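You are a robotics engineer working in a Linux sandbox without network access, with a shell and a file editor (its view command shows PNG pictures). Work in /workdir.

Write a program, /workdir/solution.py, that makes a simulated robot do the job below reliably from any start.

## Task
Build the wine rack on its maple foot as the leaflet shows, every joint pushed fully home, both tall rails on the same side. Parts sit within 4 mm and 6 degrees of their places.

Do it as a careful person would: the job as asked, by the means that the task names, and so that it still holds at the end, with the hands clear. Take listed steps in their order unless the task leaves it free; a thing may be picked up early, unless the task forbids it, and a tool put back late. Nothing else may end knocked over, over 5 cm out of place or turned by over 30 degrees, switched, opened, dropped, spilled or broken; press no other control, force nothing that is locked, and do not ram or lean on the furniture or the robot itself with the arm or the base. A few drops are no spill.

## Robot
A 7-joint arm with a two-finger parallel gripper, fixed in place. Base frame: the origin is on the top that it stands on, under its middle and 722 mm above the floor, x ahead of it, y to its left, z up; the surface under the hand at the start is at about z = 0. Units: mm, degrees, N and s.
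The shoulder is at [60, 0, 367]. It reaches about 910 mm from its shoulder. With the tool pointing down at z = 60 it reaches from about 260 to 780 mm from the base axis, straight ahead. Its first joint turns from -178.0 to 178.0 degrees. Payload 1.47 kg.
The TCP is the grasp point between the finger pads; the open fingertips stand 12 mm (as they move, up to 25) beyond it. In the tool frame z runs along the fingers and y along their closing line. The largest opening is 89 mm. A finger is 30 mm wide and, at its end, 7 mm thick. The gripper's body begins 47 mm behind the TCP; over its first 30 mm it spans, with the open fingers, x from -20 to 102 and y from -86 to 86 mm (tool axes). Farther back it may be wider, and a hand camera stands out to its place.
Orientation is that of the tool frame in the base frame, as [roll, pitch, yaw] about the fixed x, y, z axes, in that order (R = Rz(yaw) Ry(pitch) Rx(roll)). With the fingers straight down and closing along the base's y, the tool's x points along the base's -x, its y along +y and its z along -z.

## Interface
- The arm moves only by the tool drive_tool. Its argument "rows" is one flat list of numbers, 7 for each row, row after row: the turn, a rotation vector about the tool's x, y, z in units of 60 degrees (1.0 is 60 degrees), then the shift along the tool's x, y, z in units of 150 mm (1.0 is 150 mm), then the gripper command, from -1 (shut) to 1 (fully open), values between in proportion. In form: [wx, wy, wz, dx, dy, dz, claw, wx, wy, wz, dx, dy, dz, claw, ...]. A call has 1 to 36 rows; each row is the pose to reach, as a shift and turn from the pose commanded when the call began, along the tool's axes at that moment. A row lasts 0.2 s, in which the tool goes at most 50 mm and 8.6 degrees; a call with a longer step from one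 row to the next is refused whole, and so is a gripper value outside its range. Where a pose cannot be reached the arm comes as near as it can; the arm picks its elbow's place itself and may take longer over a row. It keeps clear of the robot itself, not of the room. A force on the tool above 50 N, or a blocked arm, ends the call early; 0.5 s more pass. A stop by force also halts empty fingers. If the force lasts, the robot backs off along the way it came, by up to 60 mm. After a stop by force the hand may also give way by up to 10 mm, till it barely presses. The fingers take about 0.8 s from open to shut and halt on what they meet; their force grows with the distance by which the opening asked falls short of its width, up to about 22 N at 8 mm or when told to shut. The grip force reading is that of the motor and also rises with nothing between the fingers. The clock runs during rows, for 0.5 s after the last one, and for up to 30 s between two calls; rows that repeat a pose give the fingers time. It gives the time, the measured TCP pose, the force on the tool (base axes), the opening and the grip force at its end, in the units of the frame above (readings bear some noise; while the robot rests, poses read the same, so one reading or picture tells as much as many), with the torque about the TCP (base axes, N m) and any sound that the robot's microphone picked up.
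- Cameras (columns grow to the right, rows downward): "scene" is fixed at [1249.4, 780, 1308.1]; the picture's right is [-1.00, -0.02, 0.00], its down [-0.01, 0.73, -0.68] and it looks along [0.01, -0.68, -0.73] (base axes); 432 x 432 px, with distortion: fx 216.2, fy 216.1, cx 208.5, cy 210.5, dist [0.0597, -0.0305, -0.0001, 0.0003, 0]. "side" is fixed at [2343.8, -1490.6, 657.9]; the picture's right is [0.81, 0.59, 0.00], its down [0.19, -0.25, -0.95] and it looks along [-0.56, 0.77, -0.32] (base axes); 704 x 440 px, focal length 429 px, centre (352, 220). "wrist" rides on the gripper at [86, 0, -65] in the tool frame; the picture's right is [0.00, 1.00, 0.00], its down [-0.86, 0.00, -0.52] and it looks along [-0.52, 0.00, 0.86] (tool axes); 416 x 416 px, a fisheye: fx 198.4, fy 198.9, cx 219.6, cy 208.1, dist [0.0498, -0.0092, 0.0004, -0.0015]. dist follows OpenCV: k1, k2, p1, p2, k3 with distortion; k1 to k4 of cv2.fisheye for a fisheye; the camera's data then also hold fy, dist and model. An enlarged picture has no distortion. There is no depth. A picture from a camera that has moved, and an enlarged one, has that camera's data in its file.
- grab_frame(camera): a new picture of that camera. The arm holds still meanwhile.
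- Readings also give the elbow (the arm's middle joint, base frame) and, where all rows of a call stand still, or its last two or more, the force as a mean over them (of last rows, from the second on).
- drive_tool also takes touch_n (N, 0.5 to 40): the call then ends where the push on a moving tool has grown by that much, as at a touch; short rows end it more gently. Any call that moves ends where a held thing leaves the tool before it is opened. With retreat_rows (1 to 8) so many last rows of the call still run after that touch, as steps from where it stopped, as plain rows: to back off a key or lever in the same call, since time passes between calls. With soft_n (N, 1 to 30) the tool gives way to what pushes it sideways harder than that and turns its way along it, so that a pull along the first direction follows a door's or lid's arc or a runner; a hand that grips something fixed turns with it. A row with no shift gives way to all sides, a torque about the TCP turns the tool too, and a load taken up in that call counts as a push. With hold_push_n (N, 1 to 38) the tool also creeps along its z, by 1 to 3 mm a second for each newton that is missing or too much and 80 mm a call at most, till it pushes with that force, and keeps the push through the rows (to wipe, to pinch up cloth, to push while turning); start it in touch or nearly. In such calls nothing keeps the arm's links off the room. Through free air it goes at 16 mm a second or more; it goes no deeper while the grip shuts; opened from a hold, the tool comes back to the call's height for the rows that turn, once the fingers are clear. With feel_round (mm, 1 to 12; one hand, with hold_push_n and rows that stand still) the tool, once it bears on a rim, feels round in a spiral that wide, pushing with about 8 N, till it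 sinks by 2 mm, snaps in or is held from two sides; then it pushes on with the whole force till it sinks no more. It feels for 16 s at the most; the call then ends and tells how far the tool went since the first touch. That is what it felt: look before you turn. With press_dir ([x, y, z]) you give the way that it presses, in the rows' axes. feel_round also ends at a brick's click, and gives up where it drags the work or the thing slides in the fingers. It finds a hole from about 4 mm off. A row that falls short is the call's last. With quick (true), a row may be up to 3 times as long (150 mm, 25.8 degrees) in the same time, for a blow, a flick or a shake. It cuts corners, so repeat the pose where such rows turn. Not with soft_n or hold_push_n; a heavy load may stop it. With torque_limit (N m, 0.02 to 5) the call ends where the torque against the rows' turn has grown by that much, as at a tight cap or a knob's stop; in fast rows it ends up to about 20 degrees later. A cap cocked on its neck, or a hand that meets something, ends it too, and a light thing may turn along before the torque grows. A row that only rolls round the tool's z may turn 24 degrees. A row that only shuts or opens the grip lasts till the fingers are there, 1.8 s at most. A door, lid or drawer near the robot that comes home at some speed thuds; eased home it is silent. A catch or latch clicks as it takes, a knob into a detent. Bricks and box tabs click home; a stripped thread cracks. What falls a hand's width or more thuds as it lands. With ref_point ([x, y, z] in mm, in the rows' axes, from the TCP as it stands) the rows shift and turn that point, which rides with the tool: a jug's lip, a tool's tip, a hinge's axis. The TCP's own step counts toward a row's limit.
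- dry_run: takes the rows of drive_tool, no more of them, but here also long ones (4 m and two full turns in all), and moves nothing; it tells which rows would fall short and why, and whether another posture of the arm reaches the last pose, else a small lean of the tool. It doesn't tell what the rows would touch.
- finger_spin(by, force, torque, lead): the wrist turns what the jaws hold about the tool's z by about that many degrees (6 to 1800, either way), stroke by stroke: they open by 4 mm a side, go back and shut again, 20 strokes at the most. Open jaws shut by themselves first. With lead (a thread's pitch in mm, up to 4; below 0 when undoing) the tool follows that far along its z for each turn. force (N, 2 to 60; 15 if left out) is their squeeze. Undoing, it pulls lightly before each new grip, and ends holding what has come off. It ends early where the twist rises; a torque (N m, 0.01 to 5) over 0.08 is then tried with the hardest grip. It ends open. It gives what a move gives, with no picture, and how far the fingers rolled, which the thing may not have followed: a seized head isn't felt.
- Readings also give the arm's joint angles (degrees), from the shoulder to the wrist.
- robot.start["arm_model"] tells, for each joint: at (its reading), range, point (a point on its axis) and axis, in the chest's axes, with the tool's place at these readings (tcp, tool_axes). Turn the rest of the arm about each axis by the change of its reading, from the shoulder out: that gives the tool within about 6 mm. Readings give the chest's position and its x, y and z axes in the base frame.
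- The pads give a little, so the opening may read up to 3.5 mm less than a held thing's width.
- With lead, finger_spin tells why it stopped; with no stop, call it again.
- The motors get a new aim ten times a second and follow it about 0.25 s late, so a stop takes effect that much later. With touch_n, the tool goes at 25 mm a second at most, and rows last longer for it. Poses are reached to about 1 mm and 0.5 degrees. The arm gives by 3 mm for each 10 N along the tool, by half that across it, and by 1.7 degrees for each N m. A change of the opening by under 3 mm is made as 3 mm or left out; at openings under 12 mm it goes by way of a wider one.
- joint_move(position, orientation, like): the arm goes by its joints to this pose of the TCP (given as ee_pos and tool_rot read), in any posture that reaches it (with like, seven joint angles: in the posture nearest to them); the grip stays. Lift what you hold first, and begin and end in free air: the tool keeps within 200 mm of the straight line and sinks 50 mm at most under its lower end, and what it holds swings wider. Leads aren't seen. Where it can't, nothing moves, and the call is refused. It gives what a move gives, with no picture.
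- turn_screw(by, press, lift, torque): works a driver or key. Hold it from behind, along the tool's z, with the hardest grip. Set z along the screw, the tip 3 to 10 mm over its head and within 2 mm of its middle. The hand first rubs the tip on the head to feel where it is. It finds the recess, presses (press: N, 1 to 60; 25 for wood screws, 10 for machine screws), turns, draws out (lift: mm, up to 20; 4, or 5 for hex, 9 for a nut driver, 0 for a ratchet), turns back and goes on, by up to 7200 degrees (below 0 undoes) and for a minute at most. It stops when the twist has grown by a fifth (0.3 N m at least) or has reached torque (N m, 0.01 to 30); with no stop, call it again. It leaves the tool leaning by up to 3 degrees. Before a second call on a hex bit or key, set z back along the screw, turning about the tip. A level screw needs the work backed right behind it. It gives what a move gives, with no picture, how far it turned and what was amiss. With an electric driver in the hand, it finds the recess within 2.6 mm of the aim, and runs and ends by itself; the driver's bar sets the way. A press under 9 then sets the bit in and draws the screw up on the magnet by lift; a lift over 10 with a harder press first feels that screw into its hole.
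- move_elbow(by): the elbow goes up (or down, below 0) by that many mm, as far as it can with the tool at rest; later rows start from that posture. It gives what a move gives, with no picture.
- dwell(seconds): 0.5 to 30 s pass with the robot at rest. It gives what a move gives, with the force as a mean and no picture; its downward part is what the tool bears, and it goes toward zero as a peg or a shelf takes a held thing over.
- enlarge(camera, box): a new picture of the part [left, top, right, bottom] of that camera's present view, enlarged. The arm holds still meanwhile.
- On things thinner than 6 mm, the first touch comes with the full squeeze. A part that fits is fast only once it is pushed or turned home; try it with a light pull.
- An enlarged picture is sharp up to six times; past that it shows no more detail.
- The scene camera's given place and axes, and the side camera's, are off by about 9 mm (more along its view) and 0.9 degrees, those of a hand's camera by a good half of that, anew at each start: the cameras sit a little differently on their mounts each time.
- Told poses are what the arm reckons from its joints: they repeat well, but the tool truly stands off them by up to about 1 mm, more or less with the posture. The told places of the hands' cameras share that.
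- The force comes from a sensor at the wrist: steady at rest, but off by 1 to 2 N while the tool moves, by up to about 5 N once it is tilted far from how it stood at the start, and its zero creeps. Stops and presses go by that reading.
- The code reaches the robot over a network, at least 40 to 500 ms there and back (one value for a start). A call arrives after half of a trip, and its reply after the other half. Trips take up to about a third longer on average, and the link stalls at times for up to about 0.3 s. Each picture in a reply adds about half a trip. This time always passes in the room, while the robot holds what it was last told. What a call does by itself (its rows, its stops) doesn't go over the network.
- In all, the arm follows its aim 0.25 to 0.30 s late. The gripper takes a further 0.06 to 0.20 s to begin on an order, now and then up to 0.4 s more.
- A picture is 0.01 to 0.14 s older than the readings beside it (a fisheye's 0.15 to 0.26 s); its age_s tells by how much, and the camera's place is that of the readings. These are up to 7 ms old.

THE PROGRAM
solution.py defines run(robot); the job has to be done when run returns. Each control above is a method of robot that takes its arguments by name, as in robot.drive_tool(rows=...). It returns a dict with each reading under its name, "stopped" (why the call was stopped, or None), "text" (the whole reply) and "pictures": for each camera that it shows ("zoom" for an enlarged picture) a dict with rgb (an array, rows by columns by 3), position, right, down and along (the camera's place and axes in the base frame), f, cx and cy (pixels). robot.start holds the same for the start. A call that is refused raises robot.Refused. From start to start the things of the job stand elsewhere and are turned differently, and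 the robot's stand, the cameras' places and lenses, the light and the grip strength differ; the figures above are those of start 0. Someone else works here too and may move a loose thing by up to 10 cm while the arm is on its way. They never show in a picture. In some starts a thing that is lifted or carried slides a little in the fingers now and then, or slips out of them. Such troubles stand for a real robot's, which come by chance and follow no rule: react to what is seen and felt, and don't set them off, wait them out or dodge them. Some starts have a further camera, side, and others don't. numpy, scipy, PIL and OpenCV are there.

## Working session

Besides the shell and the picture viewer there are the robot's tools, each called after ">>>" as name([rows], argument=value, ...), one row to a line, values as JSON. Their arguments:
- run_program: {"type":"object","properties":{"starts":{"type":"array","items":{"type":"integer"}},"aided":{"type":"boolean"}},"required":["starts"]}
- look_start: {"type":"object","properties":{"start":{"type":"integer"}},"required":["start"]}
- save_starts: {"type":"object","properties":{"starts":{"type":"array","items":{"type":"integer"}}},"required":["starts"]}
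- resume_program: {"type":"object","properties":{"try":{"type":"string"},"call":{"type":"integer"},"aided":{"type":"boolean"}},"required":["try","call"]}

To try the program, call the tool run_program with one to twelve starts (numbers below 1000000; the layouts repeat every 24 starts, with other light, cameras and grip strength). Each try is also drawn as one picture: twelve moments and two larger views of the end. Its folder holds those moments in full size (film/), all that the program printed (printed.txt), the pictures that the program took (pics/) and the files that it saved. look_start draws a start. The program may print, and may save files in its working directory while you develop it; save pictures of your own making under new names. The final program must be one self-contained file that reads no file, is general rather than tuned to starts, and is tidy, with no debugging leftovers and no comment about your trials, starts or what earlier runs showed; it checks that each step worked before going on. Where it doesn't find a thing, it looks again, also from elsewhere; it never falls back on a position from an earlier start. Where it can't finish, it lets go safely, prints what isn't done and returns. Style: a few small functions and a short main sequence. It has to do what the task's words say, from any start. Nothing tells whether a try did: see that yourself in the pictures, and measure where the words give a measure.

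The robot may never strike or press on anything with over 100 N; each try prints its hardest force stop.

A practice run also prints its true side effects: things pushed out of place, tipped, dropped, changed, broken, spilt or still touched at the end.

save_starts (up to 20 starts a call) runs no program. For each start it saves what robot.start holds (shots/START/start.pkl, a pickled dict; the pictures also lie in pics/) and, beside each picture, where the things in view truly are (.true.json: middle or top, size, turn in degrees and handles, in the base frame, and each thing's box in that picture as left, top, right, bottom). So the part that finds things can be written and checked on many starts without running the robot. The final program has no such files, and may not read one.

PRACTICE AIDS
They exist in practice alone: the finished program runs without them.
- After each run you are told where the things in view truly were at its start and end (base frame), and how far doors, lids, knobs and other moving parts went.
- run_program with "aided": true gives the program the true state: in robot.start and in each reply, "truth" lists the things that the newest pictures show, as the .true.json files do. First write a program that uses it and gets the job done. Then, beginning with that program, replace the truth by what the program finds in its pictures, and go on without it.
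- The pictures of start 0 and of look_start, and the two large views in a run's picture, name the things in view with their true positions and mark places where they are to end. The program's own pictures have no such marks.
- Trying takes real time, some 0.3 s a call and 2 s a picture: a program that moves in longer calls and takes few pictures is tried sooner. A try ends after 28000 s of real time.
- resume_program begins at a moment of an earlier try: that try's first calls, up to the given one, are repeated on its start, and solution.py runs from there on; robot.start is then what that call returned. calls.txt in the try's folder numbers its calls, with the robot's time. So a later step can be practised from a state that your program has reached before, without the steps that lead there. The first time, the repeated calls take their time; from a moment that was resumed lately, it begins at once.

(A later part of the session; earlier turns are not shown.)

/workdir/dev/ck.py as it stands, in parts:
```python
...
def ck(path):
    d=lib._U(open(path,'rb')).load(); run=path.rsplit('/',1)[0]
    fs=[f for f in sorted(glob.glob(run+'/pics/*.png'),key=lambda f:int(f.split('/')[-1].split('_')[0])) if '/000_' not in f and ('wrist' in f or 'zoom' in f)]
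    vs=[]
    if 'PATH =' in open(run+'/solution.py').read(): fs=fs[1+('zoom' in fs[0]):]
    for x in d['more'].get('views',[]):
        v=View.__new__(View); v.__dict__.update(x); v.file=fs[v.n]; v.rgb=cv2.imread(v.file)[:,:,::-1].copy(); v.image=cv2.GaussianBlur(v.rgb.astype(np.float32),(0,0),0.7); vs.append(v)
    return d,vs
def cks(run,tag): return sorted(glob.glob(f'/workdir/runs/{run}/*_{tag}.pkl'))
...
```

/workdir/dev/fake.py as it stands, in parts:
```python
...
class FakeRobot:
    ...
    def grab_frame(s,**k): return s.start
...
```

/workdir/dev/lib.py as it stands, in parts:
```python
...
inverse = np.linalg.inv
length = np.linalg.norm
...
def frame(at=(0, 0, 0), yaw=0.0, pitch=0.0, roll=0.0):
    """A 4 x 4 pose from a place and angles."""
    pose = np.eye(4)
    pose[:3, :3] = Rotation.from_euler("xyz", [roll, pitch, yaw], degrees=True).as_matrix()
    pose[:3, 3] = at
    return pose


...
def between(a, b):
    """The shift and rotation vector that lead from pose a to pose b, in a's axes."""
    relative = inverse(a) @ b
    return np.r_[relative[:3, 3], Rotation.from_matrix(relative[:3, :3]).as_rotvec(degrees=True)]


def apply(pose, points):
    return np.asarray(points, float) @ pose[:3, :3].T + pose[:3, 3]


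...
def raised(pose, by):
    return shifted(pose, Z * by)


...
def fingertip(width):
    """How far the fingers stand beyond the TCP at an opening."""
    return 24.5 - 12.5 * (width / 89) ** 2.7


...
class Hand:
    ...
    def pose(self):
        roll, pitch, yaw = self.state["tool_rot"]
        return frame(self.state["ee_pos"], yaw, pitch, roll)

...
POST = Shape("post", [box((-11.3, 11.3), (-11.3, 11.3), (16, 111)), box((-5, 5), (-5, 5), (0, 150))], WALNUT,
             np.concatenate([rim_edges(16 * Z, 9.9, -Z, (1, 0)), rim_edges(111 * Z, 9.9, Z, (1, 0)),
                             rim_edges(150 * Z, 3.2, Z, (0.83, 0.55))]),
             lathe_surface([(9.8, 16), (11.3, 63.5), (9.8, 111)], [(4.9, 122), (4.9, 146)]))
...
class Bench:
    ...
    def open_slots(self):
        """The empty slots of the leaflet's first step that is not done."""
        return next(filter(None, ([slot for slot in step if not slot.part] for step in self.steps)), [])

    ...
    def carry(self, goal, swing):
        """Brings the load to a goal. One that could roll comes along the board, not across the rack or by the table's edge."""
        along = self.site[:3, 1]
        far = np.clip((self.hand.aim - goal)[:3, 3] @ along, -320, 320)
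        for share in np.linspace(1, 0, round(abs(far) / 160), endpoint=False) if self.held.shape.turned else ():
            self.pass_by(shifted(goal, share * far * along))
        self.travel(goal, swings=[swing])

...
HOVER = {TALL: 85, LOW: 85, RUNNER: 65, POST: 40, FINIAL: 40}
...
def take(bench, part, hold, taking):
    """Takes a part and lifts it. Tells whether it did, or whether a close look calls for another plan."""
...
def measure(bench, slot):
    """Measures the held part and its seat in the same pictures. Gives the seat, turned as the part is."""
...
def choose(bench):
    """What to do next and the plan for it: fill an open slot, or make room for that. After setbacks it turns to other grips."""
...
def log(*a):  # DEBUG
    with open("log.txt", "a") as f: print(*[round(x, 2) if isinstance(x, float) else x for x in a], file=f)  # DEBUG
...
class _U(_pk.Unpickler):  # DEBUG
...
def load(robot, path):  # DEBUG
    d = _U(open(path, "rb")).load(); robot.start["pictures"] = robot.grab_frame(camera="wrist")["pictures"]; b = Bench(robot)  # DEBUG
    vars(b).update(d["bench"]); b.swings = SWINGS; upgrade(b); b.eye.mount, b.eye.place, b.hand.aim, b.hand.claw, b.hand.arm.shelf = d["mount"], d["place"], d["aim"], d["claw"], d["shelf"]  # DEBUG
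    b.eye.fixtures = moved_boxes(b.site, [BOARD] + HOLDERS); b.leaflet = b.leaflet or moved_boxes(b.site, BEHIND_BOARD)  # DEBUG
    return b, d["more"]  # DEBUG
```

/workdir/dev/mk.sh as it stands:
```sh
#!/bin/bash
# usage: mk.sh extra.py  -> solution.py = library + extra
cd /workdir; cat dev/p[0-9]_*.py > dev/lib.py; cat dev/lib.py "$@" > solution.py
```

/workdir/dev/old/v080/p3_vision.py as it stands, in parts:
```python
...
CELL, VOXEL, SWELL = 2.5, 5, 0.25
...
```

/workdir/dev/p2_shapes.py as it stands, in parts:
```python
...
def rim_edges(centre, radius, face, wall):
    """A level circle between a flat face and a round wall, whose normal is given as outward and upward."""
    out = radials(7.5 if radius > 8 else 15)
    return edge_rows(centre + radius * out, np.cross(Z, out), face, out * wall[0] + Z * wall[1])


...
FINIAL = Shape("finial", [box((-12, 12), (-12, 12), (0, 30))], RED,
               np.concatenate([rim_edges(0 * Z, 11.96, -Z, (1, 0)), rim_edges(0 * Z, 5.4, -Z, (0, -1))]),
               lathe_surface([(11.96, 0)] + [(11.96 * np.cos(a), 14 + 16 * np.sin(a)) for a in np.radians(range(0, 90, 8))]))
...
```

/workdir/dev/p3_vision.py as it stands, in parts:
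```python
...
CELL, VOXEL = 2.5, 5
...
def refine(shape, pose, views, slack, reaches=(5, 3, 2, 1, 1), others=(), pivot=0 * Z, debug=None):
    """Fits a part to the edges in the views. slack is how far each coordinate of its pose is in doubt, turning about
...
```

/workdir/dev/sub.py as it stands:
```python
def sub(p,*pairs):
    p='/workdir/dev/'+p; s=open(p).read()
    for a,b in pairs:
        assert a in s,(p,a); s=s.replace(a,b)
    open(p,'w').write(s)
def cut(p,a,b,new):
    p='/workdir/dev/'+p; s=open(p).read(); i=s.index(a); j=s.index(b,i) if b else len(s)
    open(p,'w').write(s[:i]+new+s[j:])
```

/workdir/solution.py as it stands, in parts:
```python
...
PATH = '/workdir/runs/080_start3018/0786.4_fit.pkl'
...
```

```bash
cd /workdir; cat dev/p6_handling.py dev/p9_debug.py dev/e6.py dev/e17.py dev/e12.py dev/rs.sh dev/sm.sh dev/final.py
```

```text
# ---------------------------------------------------------------- planning grips

BACKS, LIFT, LEAN = (55, 35), 26, 16
ENTRY = {TALL: 22, LOW: 22, RUNNER: 40, POST: 16, FINIAL: 14}  # how far above its seat a part begins to engage
HOVER = {TALL: 85, LOW: 85, RUNNER: 65, POST: 40, FINIAL: 40}
RACK = box((-150, 150), (-175, 175), (0, 200))
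FINISHED = Shape("rack", [box((-114, 114), (-146, 146), (0, 180)), box((-70, 70), (-157, 157), (0, 192))])

Hold = namedtuple("Hold", "tools grip width")  # tool poses that hold a part alike; the tool in its frame; its width there
Access = namedtuple("Access", "tool opening back swing entry")  # how the hand gets to a part or to the part's goal


class Slot:
    """A place in the rack, given by points on the parts in other slots."""

    def __init__(self, shape, *anchors):
        self.shape, self.anchors, self.part = shape, anchors, None

    @property
    def seat(self):
        points = [apply(slot.part.pose, point) for slot, point in self.anchors]
        return frame(np.mean(points, 0), heading(points[-1] - points[0]))


def leaflet_steps(foot):
    """The slots of each of the leaflet's steps. The tall rails go on the side away from the robot."""
    base = Slot(FOOT)
    base.part = foot
    sides, ends = ((TALL, RAIL_X), (LOW, -RAIL_X)), (-BAR_Y, BAR_Y)
    lower = [Slot(shape, *((base, [x, y, 0]) for y in ends)) for shape, x in sides]
    posts = [Slot(POST, (base, [x, y, 10])) for x in (POST_X, -POST_X) for y in ends]
    runners = [Slot(RUNNER, *((base, [x, y, STOREY]) for x in (-POST_X, POST_X))) for y in ends]
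    upper = [Slot(shape, *((runner, [x, 0, 0]) for runner in runners)) for shape, x in sides]
    finials = [Slot(FINIAL, (runner, [x, 0, 26])) for x in (POST_X, -POST_X) for runner in runners]
    return [lower, posts, runners, upper, finials]


def entries(shape):
    """Ways into a seat, as poses relative to it. A rail leans, dips one edge into its notches until it rests on their
    rims, is brought up against their walls and straightens there; the other parts are led in by their chamfers."""
    if shape not in (TALL, LOW):
        return [[frame(Z * (ENTRY[shape] + 5))]]

    def dipped(side, roll, gap, depth):
        return frame([0, side * 6.3, 26], roll=-side * roll) @ frame([0, -side * (6 + gap), -13 - depth])
    stages = [(LEAN, 4.5, 2.5), *np.linspace((LEAN, -3.5, 2.3), (0, -4, 2.8), 9), (0, -4, 5), (0, 0.3, 8)]
    return [[raised(dipped(side, *stages[0]), 22)] + [dipped(side, *stage) for stage in stages] for side in (1, -1)]


def pinch(x, low, pitch=0, roll=0, width=0):
    """The tool in a part's frame: it closes along y at x, with the lowest corner of its pads at the height low."""
    tool, tip = frame(roll=roll) @ downward([0, 0, 0], 0, pitch), fingertip(width)
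    spot = apply(tool, [-np.clip(pitch / 3, -7, 7), 0, tip - 8])
    corners = apply(tool, [[side * PAD_HALF, 0, tip] for side in (-1, 1)])
    return shifted(tool, [x - spot[0], -spot[1], low - corners[:, 2].min()])


def side_pinch(low, pitch):
    """A pinch from the side of a finial, with the pads just short of the ground that it lies on."""
    tilt = np.radians(abs(pitch))
    return pinch(np.sign(pitch) * (FINIAL.radius - 2.5 - 22 * np.cos(tilt) - 8 * np.sin(tilt)), low, pitch)


def twins(bench, shape, pose, grip):
    """The tool poses at which a grip holds a part alike, those that turn the wrist least first."""
    bearing = heading(pose[:3, 3] - bench.hand.arm.shoulder)
    tools = [pose @ frame(yaw=yaw) @ grip for yaw in range(0, 360, 15 if shape.turned else 180)]
    return sorted((tool for tool in tools if tool[2, 2] < 0.2),
                  key=lambda tool: abs(wrap(heading(tool[:3, 1]) + 90 - bearing)) + 500 * abs(tool[2, 1]) * shape.turned)


def hold_by(bench, part, grip, width):
    return Hold(twins(bench, part.shape, part.pose, grip), grip, width)


def rail_holds(bench, part, rolls, depths, places):
    """Holds on a rail's faces. The tool may be rolled against them; the pads then turn the rail square."""
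    for roll, depth, (x, pitch) in product(rolls, depths, places):
        tools = twins(bench, part.shape, part.pose, pinch(x, part.shape.height - depth, pitch, roll))
        yield Hold(tools, pinch(x, part.shape.height - depth, pitch), 12 + max(abs(roll) - 10, 0) * 0.6)


def quarter_turns(part):
    """How often a board has rolled over from upright."""
    return round(heading(part.pose[2, [2, 1]]) / 90)


def across_holds(bench, part, lows, places, pitches):
    """Holds from above on a part that lies on its side or on its back."""
    shape = part.shape
    turn = frame(pitch=90) if shape.turned else frame(roll=-90 * quarter_turns(part))
    _, width, depth = np.ptp(shape.skin @ turn[:3, :3], axis=0)
    for low, pitch, x, yaw in product(lows, pitches, places, (0, 180)):
        yield hold_by(bench, part, frame(shape.centre) @ turn @ frame(yaw=yaw) @ pinch(x, low - depth / 2, pitch, 0, width), width)


def firm_holds(bench, part):
    """Holds with which a part can be fitted, the best first."""
    shape = part.shape
    if shape is POST:
        if not part.upright:
            yield from across_holds(bench, part, (2.5, 5), (0, 20, -20), (45, -45, 30, -30, 15, -15, 0))
        yield from (hold_by(bench, part, pinch(0, 115, pitch), 10) for pitch in (0, -15, 15, -30, 30, -45, 45))
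    elif shape is FINIAL and part.upright:
        for (x, low), pitch in product(((0, 3), (6, 3), (-6, 3), (0, 14.5)), (0, -10, 15, -20, 25, -30, 35, 45)):
            yield hold_by(bench, part, pinch(x, low, pitch), 24)
    elif shape is FINIAL:
        yield from (hold_by(bench, part, side_pinch(3.5, pitch), 24) for pitch in (70, 80, 90, -70, -80, -90, 60, -60))
    elif shape is RUNNER:
        for low, x, pitch in product((4, 14, 17), (0, 25, -25), (0, -15, 15, -30, 30)):
            yield hold_by(bench, part, pinch(x, low, pitch), 24)
    elif part.upright:
        yield from rail_holds(bench, part, (0, 6, -6, 11, -11), (36, 28), ((0, 0), (0, 15), (0, -15), (0, 35), (-42, 35)))
        yield from rail_holds(bench, part, (0, 6, -6, 11, -11, 16.5, -16.5, 19, -19), (20, 14), ((42, 0), (-42, 0), (-42, 32)))
    else:
        yield from rail_holds(bench, part, (0, 15, -15, 30, -30, 45, -45), (22,), list(product((42, -42), (0, 30, -30))))


def rough_holds(bench, part):
    """Holds that will do to move a part aside as it is: a board may be pinched at an end, a lying finial from any side."""
    if part.upright:
        if part.shape in (TALL, LOW):
            yield from rail_holds(bench, part, (0, 5, -5, 9, -9), (22,), list(product((42, -42, 132, -132), (0, 15, 32))))
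        yield from firm_holds(bench, part)
        for x, pitch in product((55, -55, 90, -90), (0, -15, 15, -30, 30)) if part.shape is RUNNER else ():
            yield hold_by(bench, part, pinch(x, 4, pitch), 24)
    elif part.shape is FINIAL:
        body = apply(part.pose, FINIAL.surface[0].reshape(-1, 3))
        for (low, yaw), pitch in product(((3, 0), (7, 7.5)), (0, -10, -20, -25, -30, 15, 30, 40, 50)):
            for tool in twins(bench, FINIAL, frame(part.middle - Z * FINIAL.radius, yaw), pinch(0, low, pitch)):
                yield Hold([tool], inverse(part.pose) @ tool, 2 * np.abs((body - part.middle) @ tool[:3, 1]).max())
    else:
        places = (0, 25, -25, 50, -50) if part.shape in (POST, RUNNER) else (42, -42)
        yield from across_holds(bench, part, (2.5, 4.5, 7), places, (0, 15, -15, 30, -30))


def room_for(bench, part, width, poses):
    """The widest of some openings with which the hand is free at all the poses, and a swing of the elbow with which
    the arm reaches them; or None."""
    obstacles, arm = bench.obstacles(part), bench.hand.arm

    def free(points, margin):
        return all(clear(apply(pose, points), obstacles, margin) for pose in poses)
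    openings = (round(width) + more for more, margin in ((16, 2), (10, 2), (6, 2), (4, 1)) if free(finger_skin(round(width) + more), margin))
    swings = (swing for swing in bench.swings if all(arm.posture(pose, swing) is not None for pose in poses))
    return next(zip(openings, swings), None) if free(BODY_SKIN, 7) else None


def lift_off(tool, back):
    return [raised(tool, LIFT), raised(backed(tool, back - LIFT), LIFT)]


def way_in(bench, part, hold):
    """How the hand can take a part with a hold and lift it from under nothing, or None."""
    above = [b for other in bench.parts if other.middle[2] > part.middle[2] for b in other.boxes]
    for back, tool in product(BACKS, hold.tools):
        lifted = lift_off(tool, back)
        room = room_for(bench, part, hold.width, [backed(tool, back), tool, *lifted])
        if room and all(clear(apply(pose @ inverse(hold.grip), part.shape.skin), above, 0.5) for pose in lifted):
            return Access(tool, room[0], back, room[1], None)
    return None


def way_out(bench, part, hold, goals, ways):
    """How the hand can bring a part to one of the goals by one of the ways, and leave it there, or None."""
    for goal in goals:
        for back, tool, entry in product(BACKS, twins(bench, part.shape, goal, hold.grip), ways):
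            entering = [tool @ inverse(hold.grip) @ pose @ hold.grip for pose in entry[:2]]
            if room := room_for(bench, part, hold.width, [raised(tool, HOVER[part.shape]), backed(tool, back), tool, *entering]):
                return Access(tool, room[0], back, room[1], entry)
    return None


def routes_exist(bench, part, hold, taking, leaving):
    """Whether the hand can get to a part, and from there to the part's goal."""
    laden, posture = copy(bench), bench.hand.arm.posture
    laden.held, laden.in_hand = part, inverse(hold.grip)
    near, lifted = (posture(pose, taking.swing) for pose in (backed(taking.tool, taking.back), lift_off(taking.tool, taking.back)[1]))
    hover = posture(raised(leaving.tool, HOVER[part.shape]), leaving.swing)
    return bench.route(bench.hand.joints, near, taking.opening) and laden.route(lifted, hover, hold.width)


def plans(bench, part, holds, goals, ways=([],)):
    """The holds with which a part can be brought to one of the goals, each with its way in and out."""
    for hold in holds if goals else ():
        taking = way_in(bench, part, hold)
        leaving = taking and way_out(bench, part, hold, goals, ways)
        if leaving and routes_exist(bench, part, hold, taking, leaving):
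            yield part, hold, taking, leaving


def free_spots(bench, part, lift=0, roll=0, pitch=0):
    """Poses on the board for a part that is turned so, away from the rack and from where it is; the best first."""
    shape, shoulder, spots = part.shape, bench.hand.arm.shoulder, []
    rest, obstacles = centred(shape, 0 * Z, roll, pitch), bench.others(part) + moved_boxes(bench.foot.pose, [RACK])
    if shape is POST and not pitch:
        holes = [bench.site @ frame(hole) for hole in POST_HOLES]
        return [hole for hole in holes if clear(apply(hole, POST.skin), obstacles, 10)]
    if abs(rest[2, 2] - part.pose[2, 2]) < 0.2 and part is not bench.held:
        obstacles += part.boxes
    rest = raised(rest, lift - apply(rest, shape.skin)[:, 2].min())
    holders, yaws = moved_boxes(bench.site, HOLDERS), (0, 45, -45, 90, -90) if pitch else (0,) if shape.turned else (0, 90, 180, -90)
    for x, y, yaw in product(range(-30, 121, 30), range(-335, 340, 14), yaws):
        at = apply(bench.site, [x, y, 0])
        spot = frame(at, yaw + heading(at - shoulder if shape.turned else bench.site[:3, 0])) @ rest
        points = apply(spot, shape.skin)
        if bench.floor(points).all() and clear(points, holders, 30 if shape is FINIAL else 1 if lift else 5):
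            room = distances(points, obstacles, 60).min()
            spots += [(abs(length((at - shoulder)[:2]) - 450) / 10 + abs(yaw) / 50 - room, spot)] * int(room > 12)
    return [spot for _, spot in sorted(spots, key=lambda scored: scored[0])[:30]]


def lying_spots(bench, part):
    """Free spots for a part that stays on its side; a board is let go a little above them, clear of the holders."""
    if part.shape.turned:
        return free_spots(bench, part, pitch=90)
    return free_spots(bench, part, 11.5, 90 * abs(quarter_turns(part)))


def perches(bench, part, slot):
    """Poses in which a rail lies flat across the bars of its slot, where it can be taken by its faces and fitted."""
    later, spots = copy(bench), []
    for y, yaw, roll in product((0, 20, -20, 40, -40, 60, -60), (0, 15, -15), (90, -90)):
        middle = np.r_[bench.foot.pose[:2, 3], slot.seat[2, 3] + 33] + y * slot.seat[:3, 1]
        perched = Part(part.shape, centred(part.shape, middle, roll, 0, heading(slot.seat[:3, 0]) + yaw))
        later.parts = [perched if other is part else other for other in bench.parts]
        if len(spots) < 4 and clear(perched.skin + 5 * Z, bench.others(part), 5):
            spots += [perched.pose] * any(plans(later, perched, firm_holds(later, perched), [slot.seat], entries(part.shape)))
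    return spots


def plans_aside(bench, part):
    """Plans that put a part down at a free spot: upright or nearer to it if that can be done, or else as it lies."""
    shape, turns = part.shape, quarter_turns(part)
    if part.upright:
        yield from plans(bench, part, rough_holds(bench, part), free_spots(bench, part))
        return
    if shape is FINIAL:  # the pads reach a little below its base
        tipping = (hold_by(bench, part, side_pinch(-2, pitch), 24) for pitch in (60, 50, 65))
        yield from plans(bench, part, tipping, free_spots(bench, part, 5))
    if shape is RUNNER and turns:  # let go on its edge, it falls onto the next face
        shallow = across_holds(bench, part, (13,), (0, 25, -25), (0, 15, -15, 30, -30))
        yield from plans(bench, part, shallow, free_spots(bench, part, 6, 90 * abs(turns) - 55))
    if not shape.turned:
        yield from plans(bench, part, firm_holds(bench, part), free_spots(bench, part))
    yield from plans(bench, part, rough_holds(bench, part), lying_spots(bench, part))


def plans_to_fit(bench, slots):
    """Plans that fill one of the slots. A part that has fallen over gets the first choice of them."""
    shape = slots[0].shape
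    for part in sorted(bench.loose(shape), key=lambda part: (part.upright, length(part.middle - apply(bench.site, 200 * X)))):
        strays = [b for other in bench.loose(*KIT) if other is not part for b in other.boxes]
        seats = [slot.seat for slot in slots if clear(apply(slot.seat, shape.skin), strays, 1)]
        yield from plans(bench, part, firm_holds(bench, part), seats, entries(shape))


def plans_to_clear(bench, slots):
    """Plans that move a wanted part to a handier place, or else a part that is close to it or to its seat."""
    slot, wanted = slots[0], bench.loose(slots[0].shape)
    if slot.shape in (TALL, LOW) and wanted and not any(part.upright for part in wanted):
        yield from plans(bench, wanted[0], rough_holds(bench, wanted[0]), perches(bench, wanted[0], slot))
    crowded = moved_boxes(slot.seat, slot.shape.boxes) + [b for part in wanted for b in part.boxes]
    gaps = {part: distances(part.skin, crowded, 90).min() + 3 * part.upright for part in bench.loose(*KIT)}
    moves = {part: sum(length(part.middle - at) < 30 for at in bench.parked) for part in gaps}
    for part in sorted(gaps, key=lambda part: gaps[part] + 20 * moves[part]):
        if part in wanted or (gaps[part] < 90 and not moves[part]):
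            yield from plans_aside(bench, part)


def plans_to_drag(bench, slots):
    """Plans that draw a wanted part out of a tight spot, or a part away from it, with the shut fingers pressing on top."""
    def crowding(shift):
        return np.sum((20 - distances(part.skin + shift, close, 20)) ** 3)
    wanted = [b for part in bench.loose(slots[0].shape) for b in part.boxes]
    for part in (part for part in bench.loose(*KIT) if np.ptp(part.skin[:, 2]) < 45 and not clear(part.skin, wanted, 15)):
        close, top = bench.others(part) + moved_boxes(bench.site, HOLDERS) + bench.leaflet, part.skin[:, 2].max()
        shifts = [far * way for far, way in product((20, 40), radials(15)) if bench.floor(part.middle + 60 * way) >= bench.floor(part.middle)]
        shifts = sorted(shifts, key=lambda shift: sum(crowding(share * shift) for share in (0.25, 0.5, 0.75, 1)))
        for shift, pitch, turn in product(shifts[:4], (0, 20, -20, 35, -35), (0, 180, 90, -90)):
            tool = frame([*part.middle[:2], top], heading(shift) + turn) @ pinch(0, 0, pitch)
            ends = [tool, shifted(tool, shift)]
            if crowding(shift) < 0.6 * crowding(0) and (room := room_for(bench, part, 0, ends + [backed(end, BACKS[0]) for end in ends])):
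                yield part, *ends, room[1]


def plans_ahead(bench, slots):
    """Plans that move those parts away, before the posts go in, which the finished rack would shut in."""
    later, finished = copy(bench), Part(FINISHED, bench.foot.pose)
    for part in bench.loose(FINIAL, TALL, LOW) if slots[0].shape in (POST, RUNNER) else ():
        later.parts = [part, finished]
        if not (clear(part.skin, finished.boxes, 150) or any(way_in(later, part, hold) for hold in rough_holds(later, part))):
            yield from plans_aside(bench, part)


import pickle as _pk, io as _io  # DEBUG
np.set_printoptions(precision=2, suppress=True, linewidth=220)  # DEBUG
def log(*a):  # DEBUG
    with open("log.txt", "a") as f: print(*[round(x, 2) if isinstance(x, float) else x for x in a], file=f)  # DEBUG
_G = dict(TALL=TALL, LOW=LOW, RUNNER=RUNNER, FOOT=FOOT, POST=POST, FINIAL=FINIAL, BAR=BAR, UNSEEN=UNSEEN, Part=Part, Slot=Slot, View=View, Hold=Hold, Access=Access)  # DEBUG
class _P(_pk.Pickler):  # DEBUG
    def persistent_id(s, o): return next((k for k, v in _G.items() if v is o), None)  # DEBUG
class _U(_pk.Unpickler):  # DEBUG
    def persistent_load(s, k): return _G[k]  # DEBUG
_view, _count = Eye.view, [-1]  # DEBUG
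def _counted(self, picture):  # DEBUG
    v = _view(self, picture); v.n = _count[0]; _count[0] += 1; v.tool = self.hand.pose; v.told = told_pose(picture); return v  # DEBUG
Eye.view = _counted  # DEBUG
def save(b, tag, **more):  # DEBUG
    if "views" in more: more["views"] = [{**vars(v), "image": None} for v in more["views"]]  # DEBUG
    d = dict(bench={k: v for k, v in vars(b).items() if k not in ("hand", "eye")}, mount=b.eye.mount, place=b.eye.place, aim=b.hand.aim, claw=b.hand.claw, shelf=b.hand.arm.shelf, more=more)  # DEBUG
    with open(f"{b.hand.state['time']:06.1f}_{tag}.pkl", "wb") as f: _P(f).dump(d)  # DEBUG
def upgrade(b):  # DEBUG
    if 'slots' in vars(b): s = b.slots or sum(leaflet_steps(b.foot), []); b.steps = [s[:2], s[2:6], s[6:8], s[8:10], s[10:]]; del b.slots  # DEBUG
def load(robot, path):  # DEBUG
    d = _U(open(path, "rb")).load(); robot.start["pictures"] = robot.grab_frame(camera="wrist")["pictures"]; b = Bench(robot)  # DEBUG
    vars(b).update(d["bench"]); b.swings = SWINGS; upgrade(b); b.eye.mount, b.eye.place, b.hand.aim, b.hand.claw, b.hand.arm.shelf = d["mount"], d["place"], d["aim"], d["claw"], d["shelf"]  # DEBUG
    b.eye.fixtures = moved_boxes(b.site, [BOARD] + HOLDERS); b.leaflet = b.leaflet or moved_boxes(b.site, BEHIND_BOARD)  # DEBUG
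    return b, d["more"]  # DEBUG
def run(robot):
    bench = Bench(robot)
    try:
        bench.set_site(find_foot(bench))
        unfold(bench)
        calibrate(bench)
        bench.steps = leaflet_steps(bench.foot)
        build(bench)
        withdraw(bench)
    except (Trouble, robot.Refused) as trouble:
        print("Giving up:", trouble)
        let_go(bench)
    report(bench)
def run(robot):
    bench, more = load(robot, PATH); bench.setbacks, bench.parked = 0, []; hand = bench.hand
    action, (part, hold, taking, leaving) = choose(bench)
    take(bench, part, hold, taking)
    goal = leaving.tool @ bench.in_hand
    slot = min(bench.open_slots(), key=lambda slot: length(slot.seat[:3, 3] - goal[:3, 3]))
    hover = raised(leaving.tool, HOVER[slot.shape]); bench.carry(hover, leaving.swing)
    for shift in CASES:
        seat = measure(bench, slot); log("case", shift, round(between(hold.grip, inverse(bench.in_hand))[4], 1))
        if lower_into(bench, seat @ frame([*shift, 0]), leaving.entry): hand.move(raised(hand.aim, 22), pace=4)
        hand.move(hover, pace=15)
    for l in open("log.txt"):
        w = l.replace("[", " ").replace("]", " ").split()
        if w[0] in ("above", "above2"): print(w[0][-1], w[1], w[2], end="; ")
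        if w[0] in ("down", "pushed"): print(*w[:4 if w[0] == "down" else 2], end="; ")
        if w[0] == "case": print("\n" + l.strip(), end=": ")
def run(robot):
    bench, more = load(robot, PATH); bench.setbacks, bench.parked = 0, []
    try:
        build(bench)
        withdraw(bench)
    except Trouble as trouble:
        print("Not done:", trouble, bench.hand.state["time"], bench.hand.state["stopped"])
    print("open:", [slot.shape.name for step in bench.steps for slot in step if not slot.part])
#!/bin/bash
# rs.sh RUN TIME [main]: build a solution that goes on from the first 'fit' checkpoint at or after TIME; prints the call number
cd /workdir; f=$(ls runs/$1/*_fit.pkl | awk -F/ -v t=$2 '{split($3,a,"_"); if (a[1]+0>=t) {print; exit}}'); t=$(basename $f | cut -d_ -f1)
dev/mk.sh ${3:-dev/e12.py}; echo "PATH = '/workdir/$f'" >> solution.py
echo $f $(awk -v t=$t '$2<=t+0.06{n=$1} END{print "call",n}' runs/$1/calls.txt)
#!/bin/bash
# summary of a run's logs
for d in /workdir/runs/$1_start*; do echo "== ${d##*/}"; grep "^strayed False\|^strayed None\|REFUSED\|TROUBLE\|^-----\|^back away" $d/log.txt | sed 's/  */ /g; s/\[ /[/g; s/; the commanded.*one//' | cut -c1-${2:-100}; awk '$1=="====="{k=$2} ($1=="down"&&$2>4)||($1=="pushed"&&$2>2.5){print k,$1,$2}' $d/log.txt | tr '\n' ';'; done
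"""Writes the clean solution.py: the library without its debugging lines."""
import glob,re
s=''.join(open(f).read() for f in sorted(glob.glob('/workdir/dev/p[0-8]_*.py')))+open('/workdir/dev/e6.py').read()
s=''.join(l for l in s.splitlines(True) if '# DEBUG' not in l).replace(', debug=None','')
assert 'log(' not in s and 'save(' not in s and 'debug' not in s.lower()
compile(s,'solution.py','exec'); open('/workdir/solution.py','w').write(s); print(len(s.splitlines()),'lines')
```

```bash
cd /workdir/dev; cat > e18.py <<'EOF'
def run(robot):
    bench, more = load(robot, PATH); bench.setbacks, bench.parked = 0, []; hand = bench.hand
    action, (part, hold, taking, leaving) = choose(bench)
    def tell(tag, things):
        truth = robot.grab_frame(camera="wrist")["truth"]
        truth = truth if isinstance(truth, list) else truth.get("wrist", truth)
        if tag == "first": print(truth[0] if isinstance(truth, list) else truth)
        for p in things:
            t = min(truth, key=lambda t: length(np.array(t.get("middle", t.get("top", [0,0,0]))) - p.middle))
            d = p.middle - np.array(t.get("middle", t.get("top")))
            print(tag, p.shape.name, t["name"], "est-true (tool axes)", d @ hand.pose[:3, :3], "base", d, "tilt", p.pose[:3,2] @ hand.pose[:3,:3], {k: v for k, v in t.items() if k not in ("name", "box")})
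    _inspect = inspect
    def insp(b, p):
        r = _inspect(b, p); tell("first", [p]); return r
    globals()["inspect"] = insp
    take(bench, part, hold, taking)
    goal = leaving.tool @ bench.in_hand
    slot = min(bench.open_slots(), key=lambda slot: length(slot.seat[:3, 3] - goal[:3, 3]))
    hover = raised(leaving.tool, HOVER[slot.shape]); bench.carry(hover, leaving.swing)
    part.pose = hand.pose @ bench.in_hand
    below = slot.anchors[0][0].part
    post = min((p for p in bench.rack if p.shape is POST), key=lambda p: length(p.middle - slot.seat[:3, 3]))
    tell("before", [part, below, post])
    seat = measure(bench, slot)
    tell("after", [part, below, post])
    print("seat", seat[:3, 3], "tool", hand.pose[:3,3], hand.pose[:3,0])
EOF
./rs.sh 080_start3018 786 dev/e18.py; ls /workdir/shots | head -3; python - <<'EOF'
import json,glob
f=sorted(glob.glob('/workdir/shots/0/**/*.true.json',recursive=True))[0]; print(f); print(str(json.load(open(f)))[:900])
EOF
```

```text
runs/080_start3018/0786.4_fit.pkl call 429
0
1
10
/workdir/shots/0/pics/000_scene.true.json
{'time_s': 0.0, 'things': [{'name': 'tall notched rail', 'centre': [375.0, -585.0, 45.0], 'size': [306.0, 12.0, 66.0], 'yaw': 180.0, 'tilt': 0, 'foot_top_z': [12.0, 78.0], 'box': [296, 193, 336, 200]}, {'name': 'low scalloped rail', 'centre': [375.0, -641.0, 35.0], 'size': [306.0, 12.0, 46.0], 'yaw': 180.0, 'tilt': 0, 'foot_top_z': [12.0, 58.0], 'box': [295, 190, 333, 194]}, {'name': 'notched maple runner', 'centre': [346.0, -203.0, 25.0], 'size': [24.0, 220.0, 26.0], 'yaw': -91.0, 'tilt': 0, 'foot_top_z': [12.0, 38.0], 'box': [319, 232, 353, 238]}, {'name': 'tall notched rail', 'centre': [375.0, -697.0, 45.0], 'size': [306.0, 12.0, 66.0], 'yaw': 180.0, 'tilt': 0, 'foot_top_z': [12.0, 78.0], 'box':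 [293, 184, 332, 191]}, {'name': 'low scalloped rail', 'centre': [375.0, -753.0, 35.0], 'size': [306.0, 12.0, 46.0], 'yaw': 180.0, 'tilt': 0, 'foot_top_z': [12.0, 58.0], 'box': [292, 182, 328, 
```

```bash
cd /workdir/dev; python - <<'EOF'
from sub import sub
sub('e18.py',('t.get("middle", t.get("top", [0,0,0]))','t.get("centre", [0,0,0])'),('t.get("middle", t.get("top"))','t["centre"]'),('truth = truth if isinstance(truth, list) else truth.get("wrist", truth)','truth = truth if isinstance(truth, list) else truth.get("things", truth)'),('if k not in ("name", "box")','if k in ("centre","tilt","foot_top_z")'))
EOF
./rs.sh 080_start3018 786 dev/e18.py
```

```text
runs/080_start3018/0786.4_fit.pkl call 429
```

>>> resume_program(try="080_start3018", call=429, aided=true)

```text
start 3018: the program ran to its end; ended at 824 s after 24 calls; force stops 0; side effects: wr finial2 is still touched; picture: runs/082_start3018/film.png
truly, at the start (base frame, mm): tall notched rail middle [375.0, -585.0, 45.0], turned 180.0 degrees; low scalloped rail middle [375.0, -641.0, 35.0], turned 180.0 degrees; notched maple runner middle [375.0, -200.0, 25.0], turned 90.0 degrees; tall notched rail middle [375.0, -697.0, 45.0], turned 180.0 degrees; low scalloped rail middle [375.0, -753.0, 35.0], turned 180.0 degrees; notched maple runner middle [375.0, -143.0, 25.0], turned 90.0 degrees; turned walnut post middle [480.0, -22.0, 89.0], turned 90.0 degrees; red finial middle [520.0, -179.0, 27.0], turned 78.0 degrees; turned walnut post middle [410.0, -22.0, 89.0], turned 90.0 degrees; red finial middle [534.0, -306.0, 27.0], turned -160.0 degrees; turned walnut post middle [340.0, -22.0, 89.0], turned 90.0 degrees; red finial middle [529.0, -52.0, 27.0], turned -168.0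 degrees; turned walnut post middle [270.0, -22.0, 89.0], turned 90.0 degrees; red finial middle [188.0, -101.0, 12.0], turned -118.0 degrees; wine rack parts board middle [375.0, -390.0, 15.0], turned 90.0 degrees; maple rack foot middle [345.0, -390.0, 25.0], turned 90.0 degrees
truly, at the end (base frame, mm): tall notched rail middle [403.0, -387.0, 45.0], turned 91.0 degrees; low scalloped rail middle [284.0, -388.0, 35.0], turned 91.0 degrees; notched maple runner middle [345.0, -518.0, 146.0], turned 91.0 degrees; tall notched rail middle [404.0, -387.0, 166.0], turned -89.0 degrees; low scalloped rail middle [284.0, -388.0, 156.0], turned -89.0 degrees; notched maple runner middle [343.0, -257.0, 146.0], turned 91.0 degrees; turned walnut post middle [438.0, -517.0, 97.0], turned 32.0 degrees; red finial middle [436.0, -256.0, 174.0], turned 79.0 degrees; turned walnut post middle [436.0, -256.0, 97.0], turned 59.0 degrees; red finial middle [439.0, -517.0, 174.0], turned -142.0 degrees; turned walnut post middle [252.0, -518.0, 97.0], turned 13.0 degrees; red finial middle [254.0, -518.0, 215.0], turned 178.0 degrees; turned walnut post middle [249.0, -258.0, 97.0], turned 44.0 degrees; red finial middle [188.0, -101.0, 12.0], turned -118.0 degrees; wine rack leaflet middle [68.0, -456.0, 133.0], turned 86.0 degrees; maple rack foot middle [344.0, -387.0, 25.0], turned 91.0 degrees
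{'name': 'tall notched rail', 'centre': [403.0, -387.0, 45.0], 'size': [306.0, 12.0, 66.0], 'yaw': 91.0, 'tilt': 0, 'foot_top_z': [12.0, 78.0]}
first finial red finial est-true (tool axes) [-1.66 -0.57  0.73] base [-1.66  0.57 -0.73] tilt [ 0. -0. -1.] {'centre': [529.0, -52.0, 27.0], 'tilt': 0, 'foot_top_z': [12.0, 42.0]}
before finial red finial est-true (tool axes) [-1.09 -0.48  1.11] base [-0.93  0.75 -1.1 ] tilt [-0.  0. -1.] {'centre': [254.0, -518.0, 215.0], 'tilt': 0, 'foot_top_z': [200.0, 230.0]}
before runner notched maple runner est-true (tool axes) [ 1.   -1.49 -0.15] base [1.36 1.18 0.15] tilt [-0. -0. -1.] {'centre': [345.0, -518.0, 146.0], 'tilt': 0, 'foot_top_z': [133.0, 159.0]}
before post turned walnut post est-true (tool axes) [ 1.2  -0.51  0.15] base [ 1.3   0.18 -0.15] tilt [-0. -0. -1.] {'centre': [252.0, -518.0, 97.0], 'tilt': 0, 'foot_top_z': [22.0, 172.0]}
after finial red finial est-true (tool axes) [-1.61 -1.    1.59] base [-1.29  1.39 -1.59] tilt [ 0.  0. -1.] {'centre': [254.0, -518.0, 215.0], 'tilt': 0, 'foot_top_z': [200.0, 230.0]}
after runner notched maple runner est-true (tool axes) [ 0.39 -1.49 -0.08] base [0.77 1.33 0.08] tilt [-0. -0. -1.] {'centre': [345.0, -518.0, 146.0], 'tilt': 0, 'foot_top_z': [133.0, 159.0]}
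after post turned walnut post est-true (tool axes) [ 0.6  -0.51  0.15] base [ 0.71  0.34 -0.15] tilt [-0. -0. -1.] {'centre': [252.0, -518.0, 97.0], 'tilt': 0, 'foot_top_z': [22.0, 172.0]}
seat [ 252.77 -517.94  159.02] tool [ 253.5 -517.   226.6] [ 0.97 -0.26 -0.  ]
```

```bash
cd /workdir/dev; for f in p*.py; do diff old/v080/$f $f > /tmp/d.txt || { echo "== $f"; cat /tmp/d.txt; }; done; cat t49.py
```

```text
== p2_shapes.py
112,113c112,113
<                np.concatenate([rim_edges(0 * Z, 12, -Z, (1, 0)), rim_edges(0 * Z, 5.4, -Z, (0, -1))]),
<                lathe_surface([(12, 0)] + [(12 * np.cos(a), 14 + 16 * np.sin(a)) for a in np.radians(range(0, 90, 8))]))
---
>                np.concatenate([rim_edges(0 * Z, 11.96, -Z, (1, 0)), rim_edges(0 * Z, 5.4, -Z, (0, -1))]),
>                lathe_surface([(11.96, 0)] + [(11.96 * np.cos(a), 14 + 16 * np.sin(a)) for a in np.radians(range(0, 90, 8))]))
== p3_vision.py
3c3
< CELL, VOXEL, SWELL = 2.5, 5, 0.25
---
> CELL, VOXEL = 2.5, 5
16c16
<         self.fisheye = picture["dist"] if picture.get("model") == "fisheye" else None
---
>         self.fisheye = list(picture["dist"]) if picture.get("model") == "fisheye" else None
105c105,106
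<     prior, step = np.array([*slack, SWELL], float), np.zeros(7)
---
>     swell = 0.04 if shape is FINIAL and not views[0].fisheye else 0.25  # close up, a finial's size tells its distance
>     prior, step = np.array([*slack, swell], float), np.zeros(7)
== p7_work.py
89c89
<     fit = refine(part.shape, part.pose, views, [1, 1, 1, 0.2, 0.1, flat], pivot=pivot)
---
>     fit = refine(part.shape, part.pose, views, [1.5, 1, 1.5, 0.2, 0.1, flat], pivot=pivot)
129c129
< def feel_down(hand, pose, beyond, force):
---
> def feel_down(hand, pose, beyond, force, pace=30):
131c131
<     hand.move(raised(pose, -beyond), touch_n=force)
---
>     hand.move(raised(pose, -beyond), pace=pace, touch_n=force)
139c139,145
<     hand.move(above, pace=15)
---
>     hand.move(above, pace=15, rest=1)
>     log("above", (hand.pose @ bench.in_hand - above @ bench.in_hand)[:3, 3])  # DEBUG
>     if shape.turned:  # makes up for how far the arm stands off its aim
>         off = ((above - hand.pose) @ bench.in_hand)[:3, 3] * [1, 1, 0]
>         goal = shifted(goal, off)
>         hand.move(shifted(above, off), rest=1)
>         log("above2", (hand.pose @ bench.in_hand - above @ bench.in_hand)[:3, 3])  # DEBUG
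145c151
<     gap = feel_down(hand, goal, 6, 9)
---
>     gap = feel_down(hand, goal, 3, 6, pace=1.5) if shape.turned else feel_down(hand, goal, 6, 9)
264c270,271
<         leaving = way_out(bench, part, hold, free_spots(bench, part) + lying_spots(bench, part), [[]])
---
>         spots = free_spots(bench, part) + lying_spots(bench, part)
>         leaving = way_out(bench, part, hold, [raised(spot, drop) for drop in (0, 5, 10, 20) for spot in spots], [[]])
from ck import *
import pickle
lib.log=lambda *a:None
rows=[]
for run in sorted(glob.glob('/workdir/runs/080_start*')+glob.glob('/workdir/runs/075_start*')):
    name=run.split('/')[-1]; L=open(run+'/log.txt').read().splitlines()
    idx=[i for i,l in enumerate(L) if l.startswith('in hand')]; fs=cks(name,'measure')
    assert len(idx)==len(fs)
    for f,i in zip(fs,idx):
        d=lib._U(open(f,'rb')).load(); part=d['more']['part']
        if part.shape is not FINIAL or L[i-1].startswith('down'): continue
        nxt=[l.split() for l in L[i+1:i+5]]; down=next((float(w[1]) for w in nxt if w[0]=='down'),None); pushed=next((float(w[1]) for w in nxt if w[0]=='pushed'),np.nan)
        if down is None: continue
        d,vs=ck(f); part=d['more']['part']; inh=d['bench']['in_hand']; pivot=apply(inverse(inh),[0,0,fingertip(0)-10]); g={}
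        lib.SWELL=0.25; a=refine(FINIAL,part.pose,vs,[1,1,1,.2,.1,0],pivot=pivot,debug=g); sw=g['swell']
        lib.SWELL=0.003; b=refine(FINIAL,a.pose,vs[:1],[5,5,5,.2,.1,0],pivot=pivot,debug=g)
        c=refine(FINIAL,a.pose,vs[:1],[5,5,5,.2,8,0],pivot=pivot,debug=g)
        lib.SWELL=0.25
        pitch=between(frame(roll=180),inverse(inh))[4]
        rows.append((name[9:],pitch,down,pushed,*between(part.pose,a.pose)[[0,1,2]],sw,*between(a.pose,b.pose)[[0,2]],b.support,*between(a.pose,c.pose)[[0,2,4]],c.support))
pickle.dump(rows,open('/tmp/rows.pkl','wb'))
R=np.array([r[1:] for r in rows]); ok=R[:,1]<4
print('cols pitch down pushed | dx dy dz swell | fixed-size dx dz sup | +tilt dx dz tilt sup')
print('mean ok',R[ok].mean(0)); print('std ok ',R[ok].std(0))
for r in rows:
    if r[2]>4: print(r[0],np.array(r[1:]))
print('corr with pushed',np.corrcoef(R[ok].T)[2])
```

```bash
cd /workdir/dev; export OMP_NUM_THREADS=1 OPENBLAS_NUM_THREADS=1; cp -r p*.py /tmp/; python - <<'EOF'
from sub import sub
sub('p3_vision.py',('''    swell = 0.04 if shape is FINIAL and not views[0].fisheye else 0.25  # close up, a finial's size tells its distance
    prior, step = np.array([*slack, swell], float), np.zeros(7)''','''    prior, step = np.array([*slack, SWELL], float), np.zeros(7)'''),('CELL, VOXEL = 2.5, 5','CELL, VOXEL, SWELL = 2.5, 5, 0.25'))
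sub('p2_shapes.py',('rim_edges(0 * Z, 11.96, -Z','rim_edges(0 * Z, 12, -Z'),('[(11.96, 0)] + [(11.96 * np.cos(a)','[(12, 0)] + [(12 * np.cos(a)'))
EOF
./mk.sh dev/e6.py 2>/dev/null || (cd ..; dev/mk.sh dev/e6.py)
cat > t51.py <<'EOF'
from ck import *
import pickle
lib.log=lambda *a:None
rows=[]
for run in sorted(glob.glob('/workdir/runs/080_start*')+glob.glob('/workdir/runs/075_start*')):
    name=run.split('/')[-1]; L=open(run+'/log.txt').read().splitlines()
    idx=[i for i,l in enumerate(L) if l.startswith('in hand')]; fs=cks(name,'measure')
    for f,i in zip(fs,idx):
        d=lib._U(open(f,'rb')).load(); part=d['more']['part']
        if part.shape is not FINIAL or L[i-1].startswith('down'): continue
        nxt=[l.split() for l in L[i+1:i+5]]; down=next((float(w[1]) for w in nxt if w[0]=='down'),None); pushed=next((float(w[1]) for w in nxt if w[0]=='pushed'),np.nan)
        if down is None: continue
        j=max(k for k in range(i) if L[k].startswith('inspect'))
        insp=[float(v) for v in L[j].replace('[',' ').replace(']',' ').split()[2:5]]
        d,vs=ck(f); part=d['more']['part']; inh=d['bench']['in_hand']; pivot=apply(inverse(inh),[0,0,fingertip(0)-10]); g={}
        out=[]
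        for sw,sl in ((.25,[1,1,1]),(.04,[1.5,1,1.5]),(.003,[5,5,5]),(.25,[1.5,1,.3])):
            lib.SWELL=sw; a=refine(FINIAL,part.pose,vs,[*sl,.2,.1,0],pivot=pivot,debug=g); out+=list(between(part.pose,a.pose)[[0,2]])
            if len(out)==2: swell=g['swell']
        pitch=between(frame(roll=180),inverse(inh))[4]
        rows.append((name[9:],pitch,down,pushed,swell,*out))
pickle.dump(rows,open('/tmp/rows.pkl','wb'))
R=np.array([r[1:] for r in rows]); ok=(R[:,1]<4)&(np.abs(R[:,0])<50)
used=R[:,5]
print(ok.sum(),'swell',R[ok,3].mean(),R[ok,3].std())
# pushed = true tool height at home - predicted.  a finial estimated lower by dz makes predicted higher by -dz
for nm,dz in (('prior',0*used),('B',R[:,5]),('C',R[:,7]),('free',R[:,9]),('D',R[:,11])):
    e=R[:,2]+(dz-used); print(nm,round(e[ok].mean(),2),round(e[ok].std(),2))
for r in rows: print(r[0],np.array(r[1:]))
EOF
python -W ignore t51.py | head -70
```

```text
65 swell -0.06594772569254588 0.07428574139331898
prior -1.01 1.03
B -0.8 0.94
C -1.08 0.95
free -1.23 1.03
D -0.98 1.01
2401 [ 0.    1.47  1.47 -0.09 -0.67  0.17 -1.13 -0.29 -1.31 -0.46 -0.84 -0.  ]
2401 [ 0.    0.88  0.88 -0.15 -0.71  0.15 -1.41 -0.55 -1.65 -0.78 -0.88 -0.01]
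2401 [-10.     0.47   0.47  -0.14  -0.18  -0.27  -0.88  -0.8   -1.21  -1.03   0.07  -0.06]
2401 [-10.    -0.33  -0.33  -0.13  -1.04   0.69  -1.68   0.25  -2.53  -0.51  -1.83   0.06]
2403 [-20.    -0.28  -1.48  -0.04   0.18  -0.35  -0.    -0.45  -0.05  -0.47   0.68  -0.09]
2403 [ 0.   -0.33 -1.13 -0.01 -0.25  0.32 -0.26  0.33 -0.26  0.34 -0.52  0.04]
2403 [-20.    -0.23  -1.33   0.01  -0.39   0.91  -0.51   0.93  -0.85   0.85  -1.64   0.2 ]
2403 [-10.    -0.79  -1.89  -0.07  -0.45   0.25  -0.84  -0.03  -1.04  -0.16  -0.76   0.02]
2404 [ 0.   12.15   nan  0.04  0.17 -0.34  0.32 -0.21  0.34 -0.2   0.48 -0.05]
2404 [ 0.   -0.31 -0.61 -0.04 -0.79  0.52 -1.01  0.32 -1.04  0.3  -1.3   0.06]
2406 [ 0.    0.1  -0.   -0.11 -0.64  0.2  -1.2  -0.29 -1.35 -0.42 -0.87  0.  ]
2406 [-30.     0.36  -0.14  -0.03  -0.05   0.32  -0.12   0.32  -0.06   0.34  -0.59   0.11]
2406 [ 0.    0.18  0.08 -0.19 -0.36 -0.41 -1.25 -1.19 -1.67 -1.53 -0.01 -0.09]
2406 [-10.    -0.41  -0.81  -0.03  -0.45   0.53  -0.62   0.43  -0.77   0.36  -1.1    0.08]
2409 [-10.    -0.47  -0.67  -0.08  -0.48   0.29  -0.94  -0.01  -1.06  -0.09  -0.87   0.03]
2409 [ 0.   -0.3  -0.2  -0.09 -0.48  0.17 -0.95 -0.25 -1.11 -0.38 -0.67  0.01]
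2409 [-20.    -0.1   -0.6    0.06  -0.2    0.85   0.12   1.02   0.36   1.15  -1.36   0.19]
2409 [-20.    11.89    nan   0.11   0.22   0.25   0.69   0.5    2.16   1.11   0.26   0.02]
2411 [-10.    -0.79  -2.59  -0.14  -0.76   0.03  -1.53  -0.49  -1.72  -0.63  -0.87  -0.04]
2411 [ 0.   -0.34 -1.94  0.01 -0.37  0.25 -0.35  0.28 -0.36  0.27 -0.61  0.03]
2411 [ 0.   -1.68 -2.38 -0.01 -0.53  0.3  -0.63  0.21 -0.71  0.14 -0.83  0.03]
2411 [-20.     0.03  -0.17   0.01  -0.22   0.52  -0.18   0.55  -0.16   0.56  -0.95   0.13]
2412 [-20.    -0.16  -0.26   0.03  -0.25   0.87  -0.04   0.97   0.04   1.02  -1.49   0.23]
2412 [-10.     0.    -1.9   -0.09  -0.4    0.29  -0.84   0.03  -1.06  -0.16  -0.76   0.03]
2412 [-20.    -0.11  -0.91  -0.01  -0.41   0.88  -0.27   1.03  -0.45   0.95  -1.71   0.22]
2412 [-20.     8.85   3.65   0.05   0.     0.5    0.3    0.64   0.44   0.72  -0.68   0.14]
2413 [-20.     0.12  -1.98   0.     0.07  -0.04   0.08  -0.04   0.08  -0.04   0.14  -0.01]
2413 [ 0.   -0.17 -0.77 -0.1  -0.41  0.06 -0.85 -0.34 -0.97 -0.44 -0.5  -0.01]
2413 [-10.     0.27  -2.23  -0.09  -0.29   0.03  -0.76  -0.27  -1.    -0.45  -0.36  -0.01]
2413 [60.   -0.89 -1.79  0.03 -0.85 -0.13 -0.91  0.09 -0.96  0.26 -0.89 -0.  ]
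2416 [90.   -1.58 -1.78  0.09 -0.65 -0.34 -0.99  0.1  -1.08  0.21 -0.89 -0.03]
2416 [ 0.    0.38 -1.62 -0.14 -1.07  0.29 -1.79 -0.33 -1.97 -0.47 -1.41 -0.  ]
2416 [ 0.   -0.18 -0.08 -0.11 -0.15 -0.31 -0.68 -0.76 -0.89 -0.92  0.13 -0.06]
2416 [35.    0.57  0.17 -0.05 -0.67  0.14 -0.76 -0.14 -0.8  -0.27 -0.72  0.01]
2422 [70.   -1.16 -1.46  0.   -0.36 -0.14 -0.37 -0.12 -0.38 -0.12 -0.41 -0.01]
2422 [-10.    -0.25  -1.95  -0.04  -0.41   0.16  -0.65   0.    -0.72  -0.04  -0.64   0.01]
2422 [ 0.   -0.41 -2.01 -0.14 -0.99  0.45 -1.65 -0.12 -1.9  -0.32 -1.49  0.03]
2422 [15.   -1.14 -2.84 -0.19 -0.06 -0.45 -0.71 -1.43 -1.18 -2.08  0.2  -0.06]
3000 [ 0.   -0.65 -0.65 -0.05 -0.47  0.25 -0.74  0.02 -0.8  -0.04 -0.73  0.02]
3000 [ 0.    0.31  0.31 -0.09 -0.3   0.02 -0.72 -0.36 -0.82 -0.44 -0.34 -0.01]
3000 [-30.     0.46   0.26  -0.05  -0.2    0.67  -0.41   0.62  -0.52   0.6   -1.32   0.27]
3000 [60.   -1.22 -2.32  0.02 -0.37 -0.13 -0.38 -0.07 -0.43  0.05 -0.42 -0.01]
3001 [ 0.   -0.74 -1.24 -0.03 -0.86  0.41 -1.05  0.23 -1.12  0.17 -1.25  0.03]
3001 [ 0.    0.74 -0.16 -0.19 -0.46 -0.2  -1.29 -1.05 -1.54 -1.29 -0.33 -0.05]
3001 [-10.     9.91    nan   0.14  -1.61   2.7   -1.46   2.99  -1.4    3.07  -3.71   0.18]
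3001 [-10.     0.22  -0.28  -0.14  -0.78   0.3   -1.44  -0.16  -1.98  -0.64  -1.15   0.01]
3002 [ 0.   -0.72 -0.82 -0.08 -0.7   0.48 -1.09  0.11 -1.18  0.02 -1.15  0.05]
3002 [-20.     0.43  -0.07   0.03  -0.1    0.35   0.06   0.44   0.09   0.45  -0.58   0.09]
3002 [ 0.   -1.5  -2.6  -0.11 -0.76  0.29 -1.25 -0.16 -1.63 -0.49 -1.07  0.01]
3002 [25.   -2.75 -3.35  0.   -1.02  0.35 -1.02  0.36 -1.03  0.36 -1.15  0.02]
3005 [ 0.    0.33  0.13 -0.14 -0.05 -0.47 -0.71 -1.13 -0.91 -1.34  0.33 -0.08]
3005 [-20.     0.39   0.09   0.07  -0.07   0.45   0.32   0.66   0.39   0.69  -0.68   0.12]
3005 [-20.     0.15  -0.35   0.12  -0.     0.61   0.56   0.94   0.98   1.12  -0.75   0.14]
3005 [45.    0.89  0.49 -0.15  0.22 -0.25  0.16 -1.2  -0.   -2.39  0.25 -0.02]
3007 [-20.     0.44  -1.16   0.04  -0.01   0.75   0.29   0.9    0.39   0.95  -0.98   0.18]
3007 [ 0.    0.61 -0.29 -0.1  -0.41  0.14 -0.91 -0.32 -1.04 -0.43 -0.56  0.01]
3007 [ 0.   -0.83 -1.73 -0.19 -0.56 -0.05 -1.46 -0.87 -2.08 -1.35 -0.56 -0.04]
3007 [-20.     0.08  -0.92  -0.06  -0.24   0.25  -0.54   0.11  -0.7    0.04  -0.62   0.05]
3008 [70.   10.53   nan  0.19 -0.48  0.14 -0.87  1.21 -1.04  1.66 -0.44  0.02]
3008 [-10.     0.09  -0.41  -0.05  -0.36   0.43  -0.65   0.25  -0.7    0.22  -0.9    0.08]
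3008 [-10.    -0.36  -0.66  -0.08  -0.51   0.28  -0.96   0.01  -1.14  -0.09  -0.92   0.03]
3008 [-20.    -0.03  -0.53  -0.08  -0.29   0.22  -0.61   0.12  -0.98  -0.09  -0.65   0.04]
3014 [15.   -0.48 -0.78 -0.01 -0.25  0.07 -0.33 -0.03 -0.38 -0.09 -0.31  0.  ]
3014 [-10.    -0.05  -0.55  -0.07  -0.64   0.46  -1.02   0.2   -1.14   0.11  -1.2    0.06]
```

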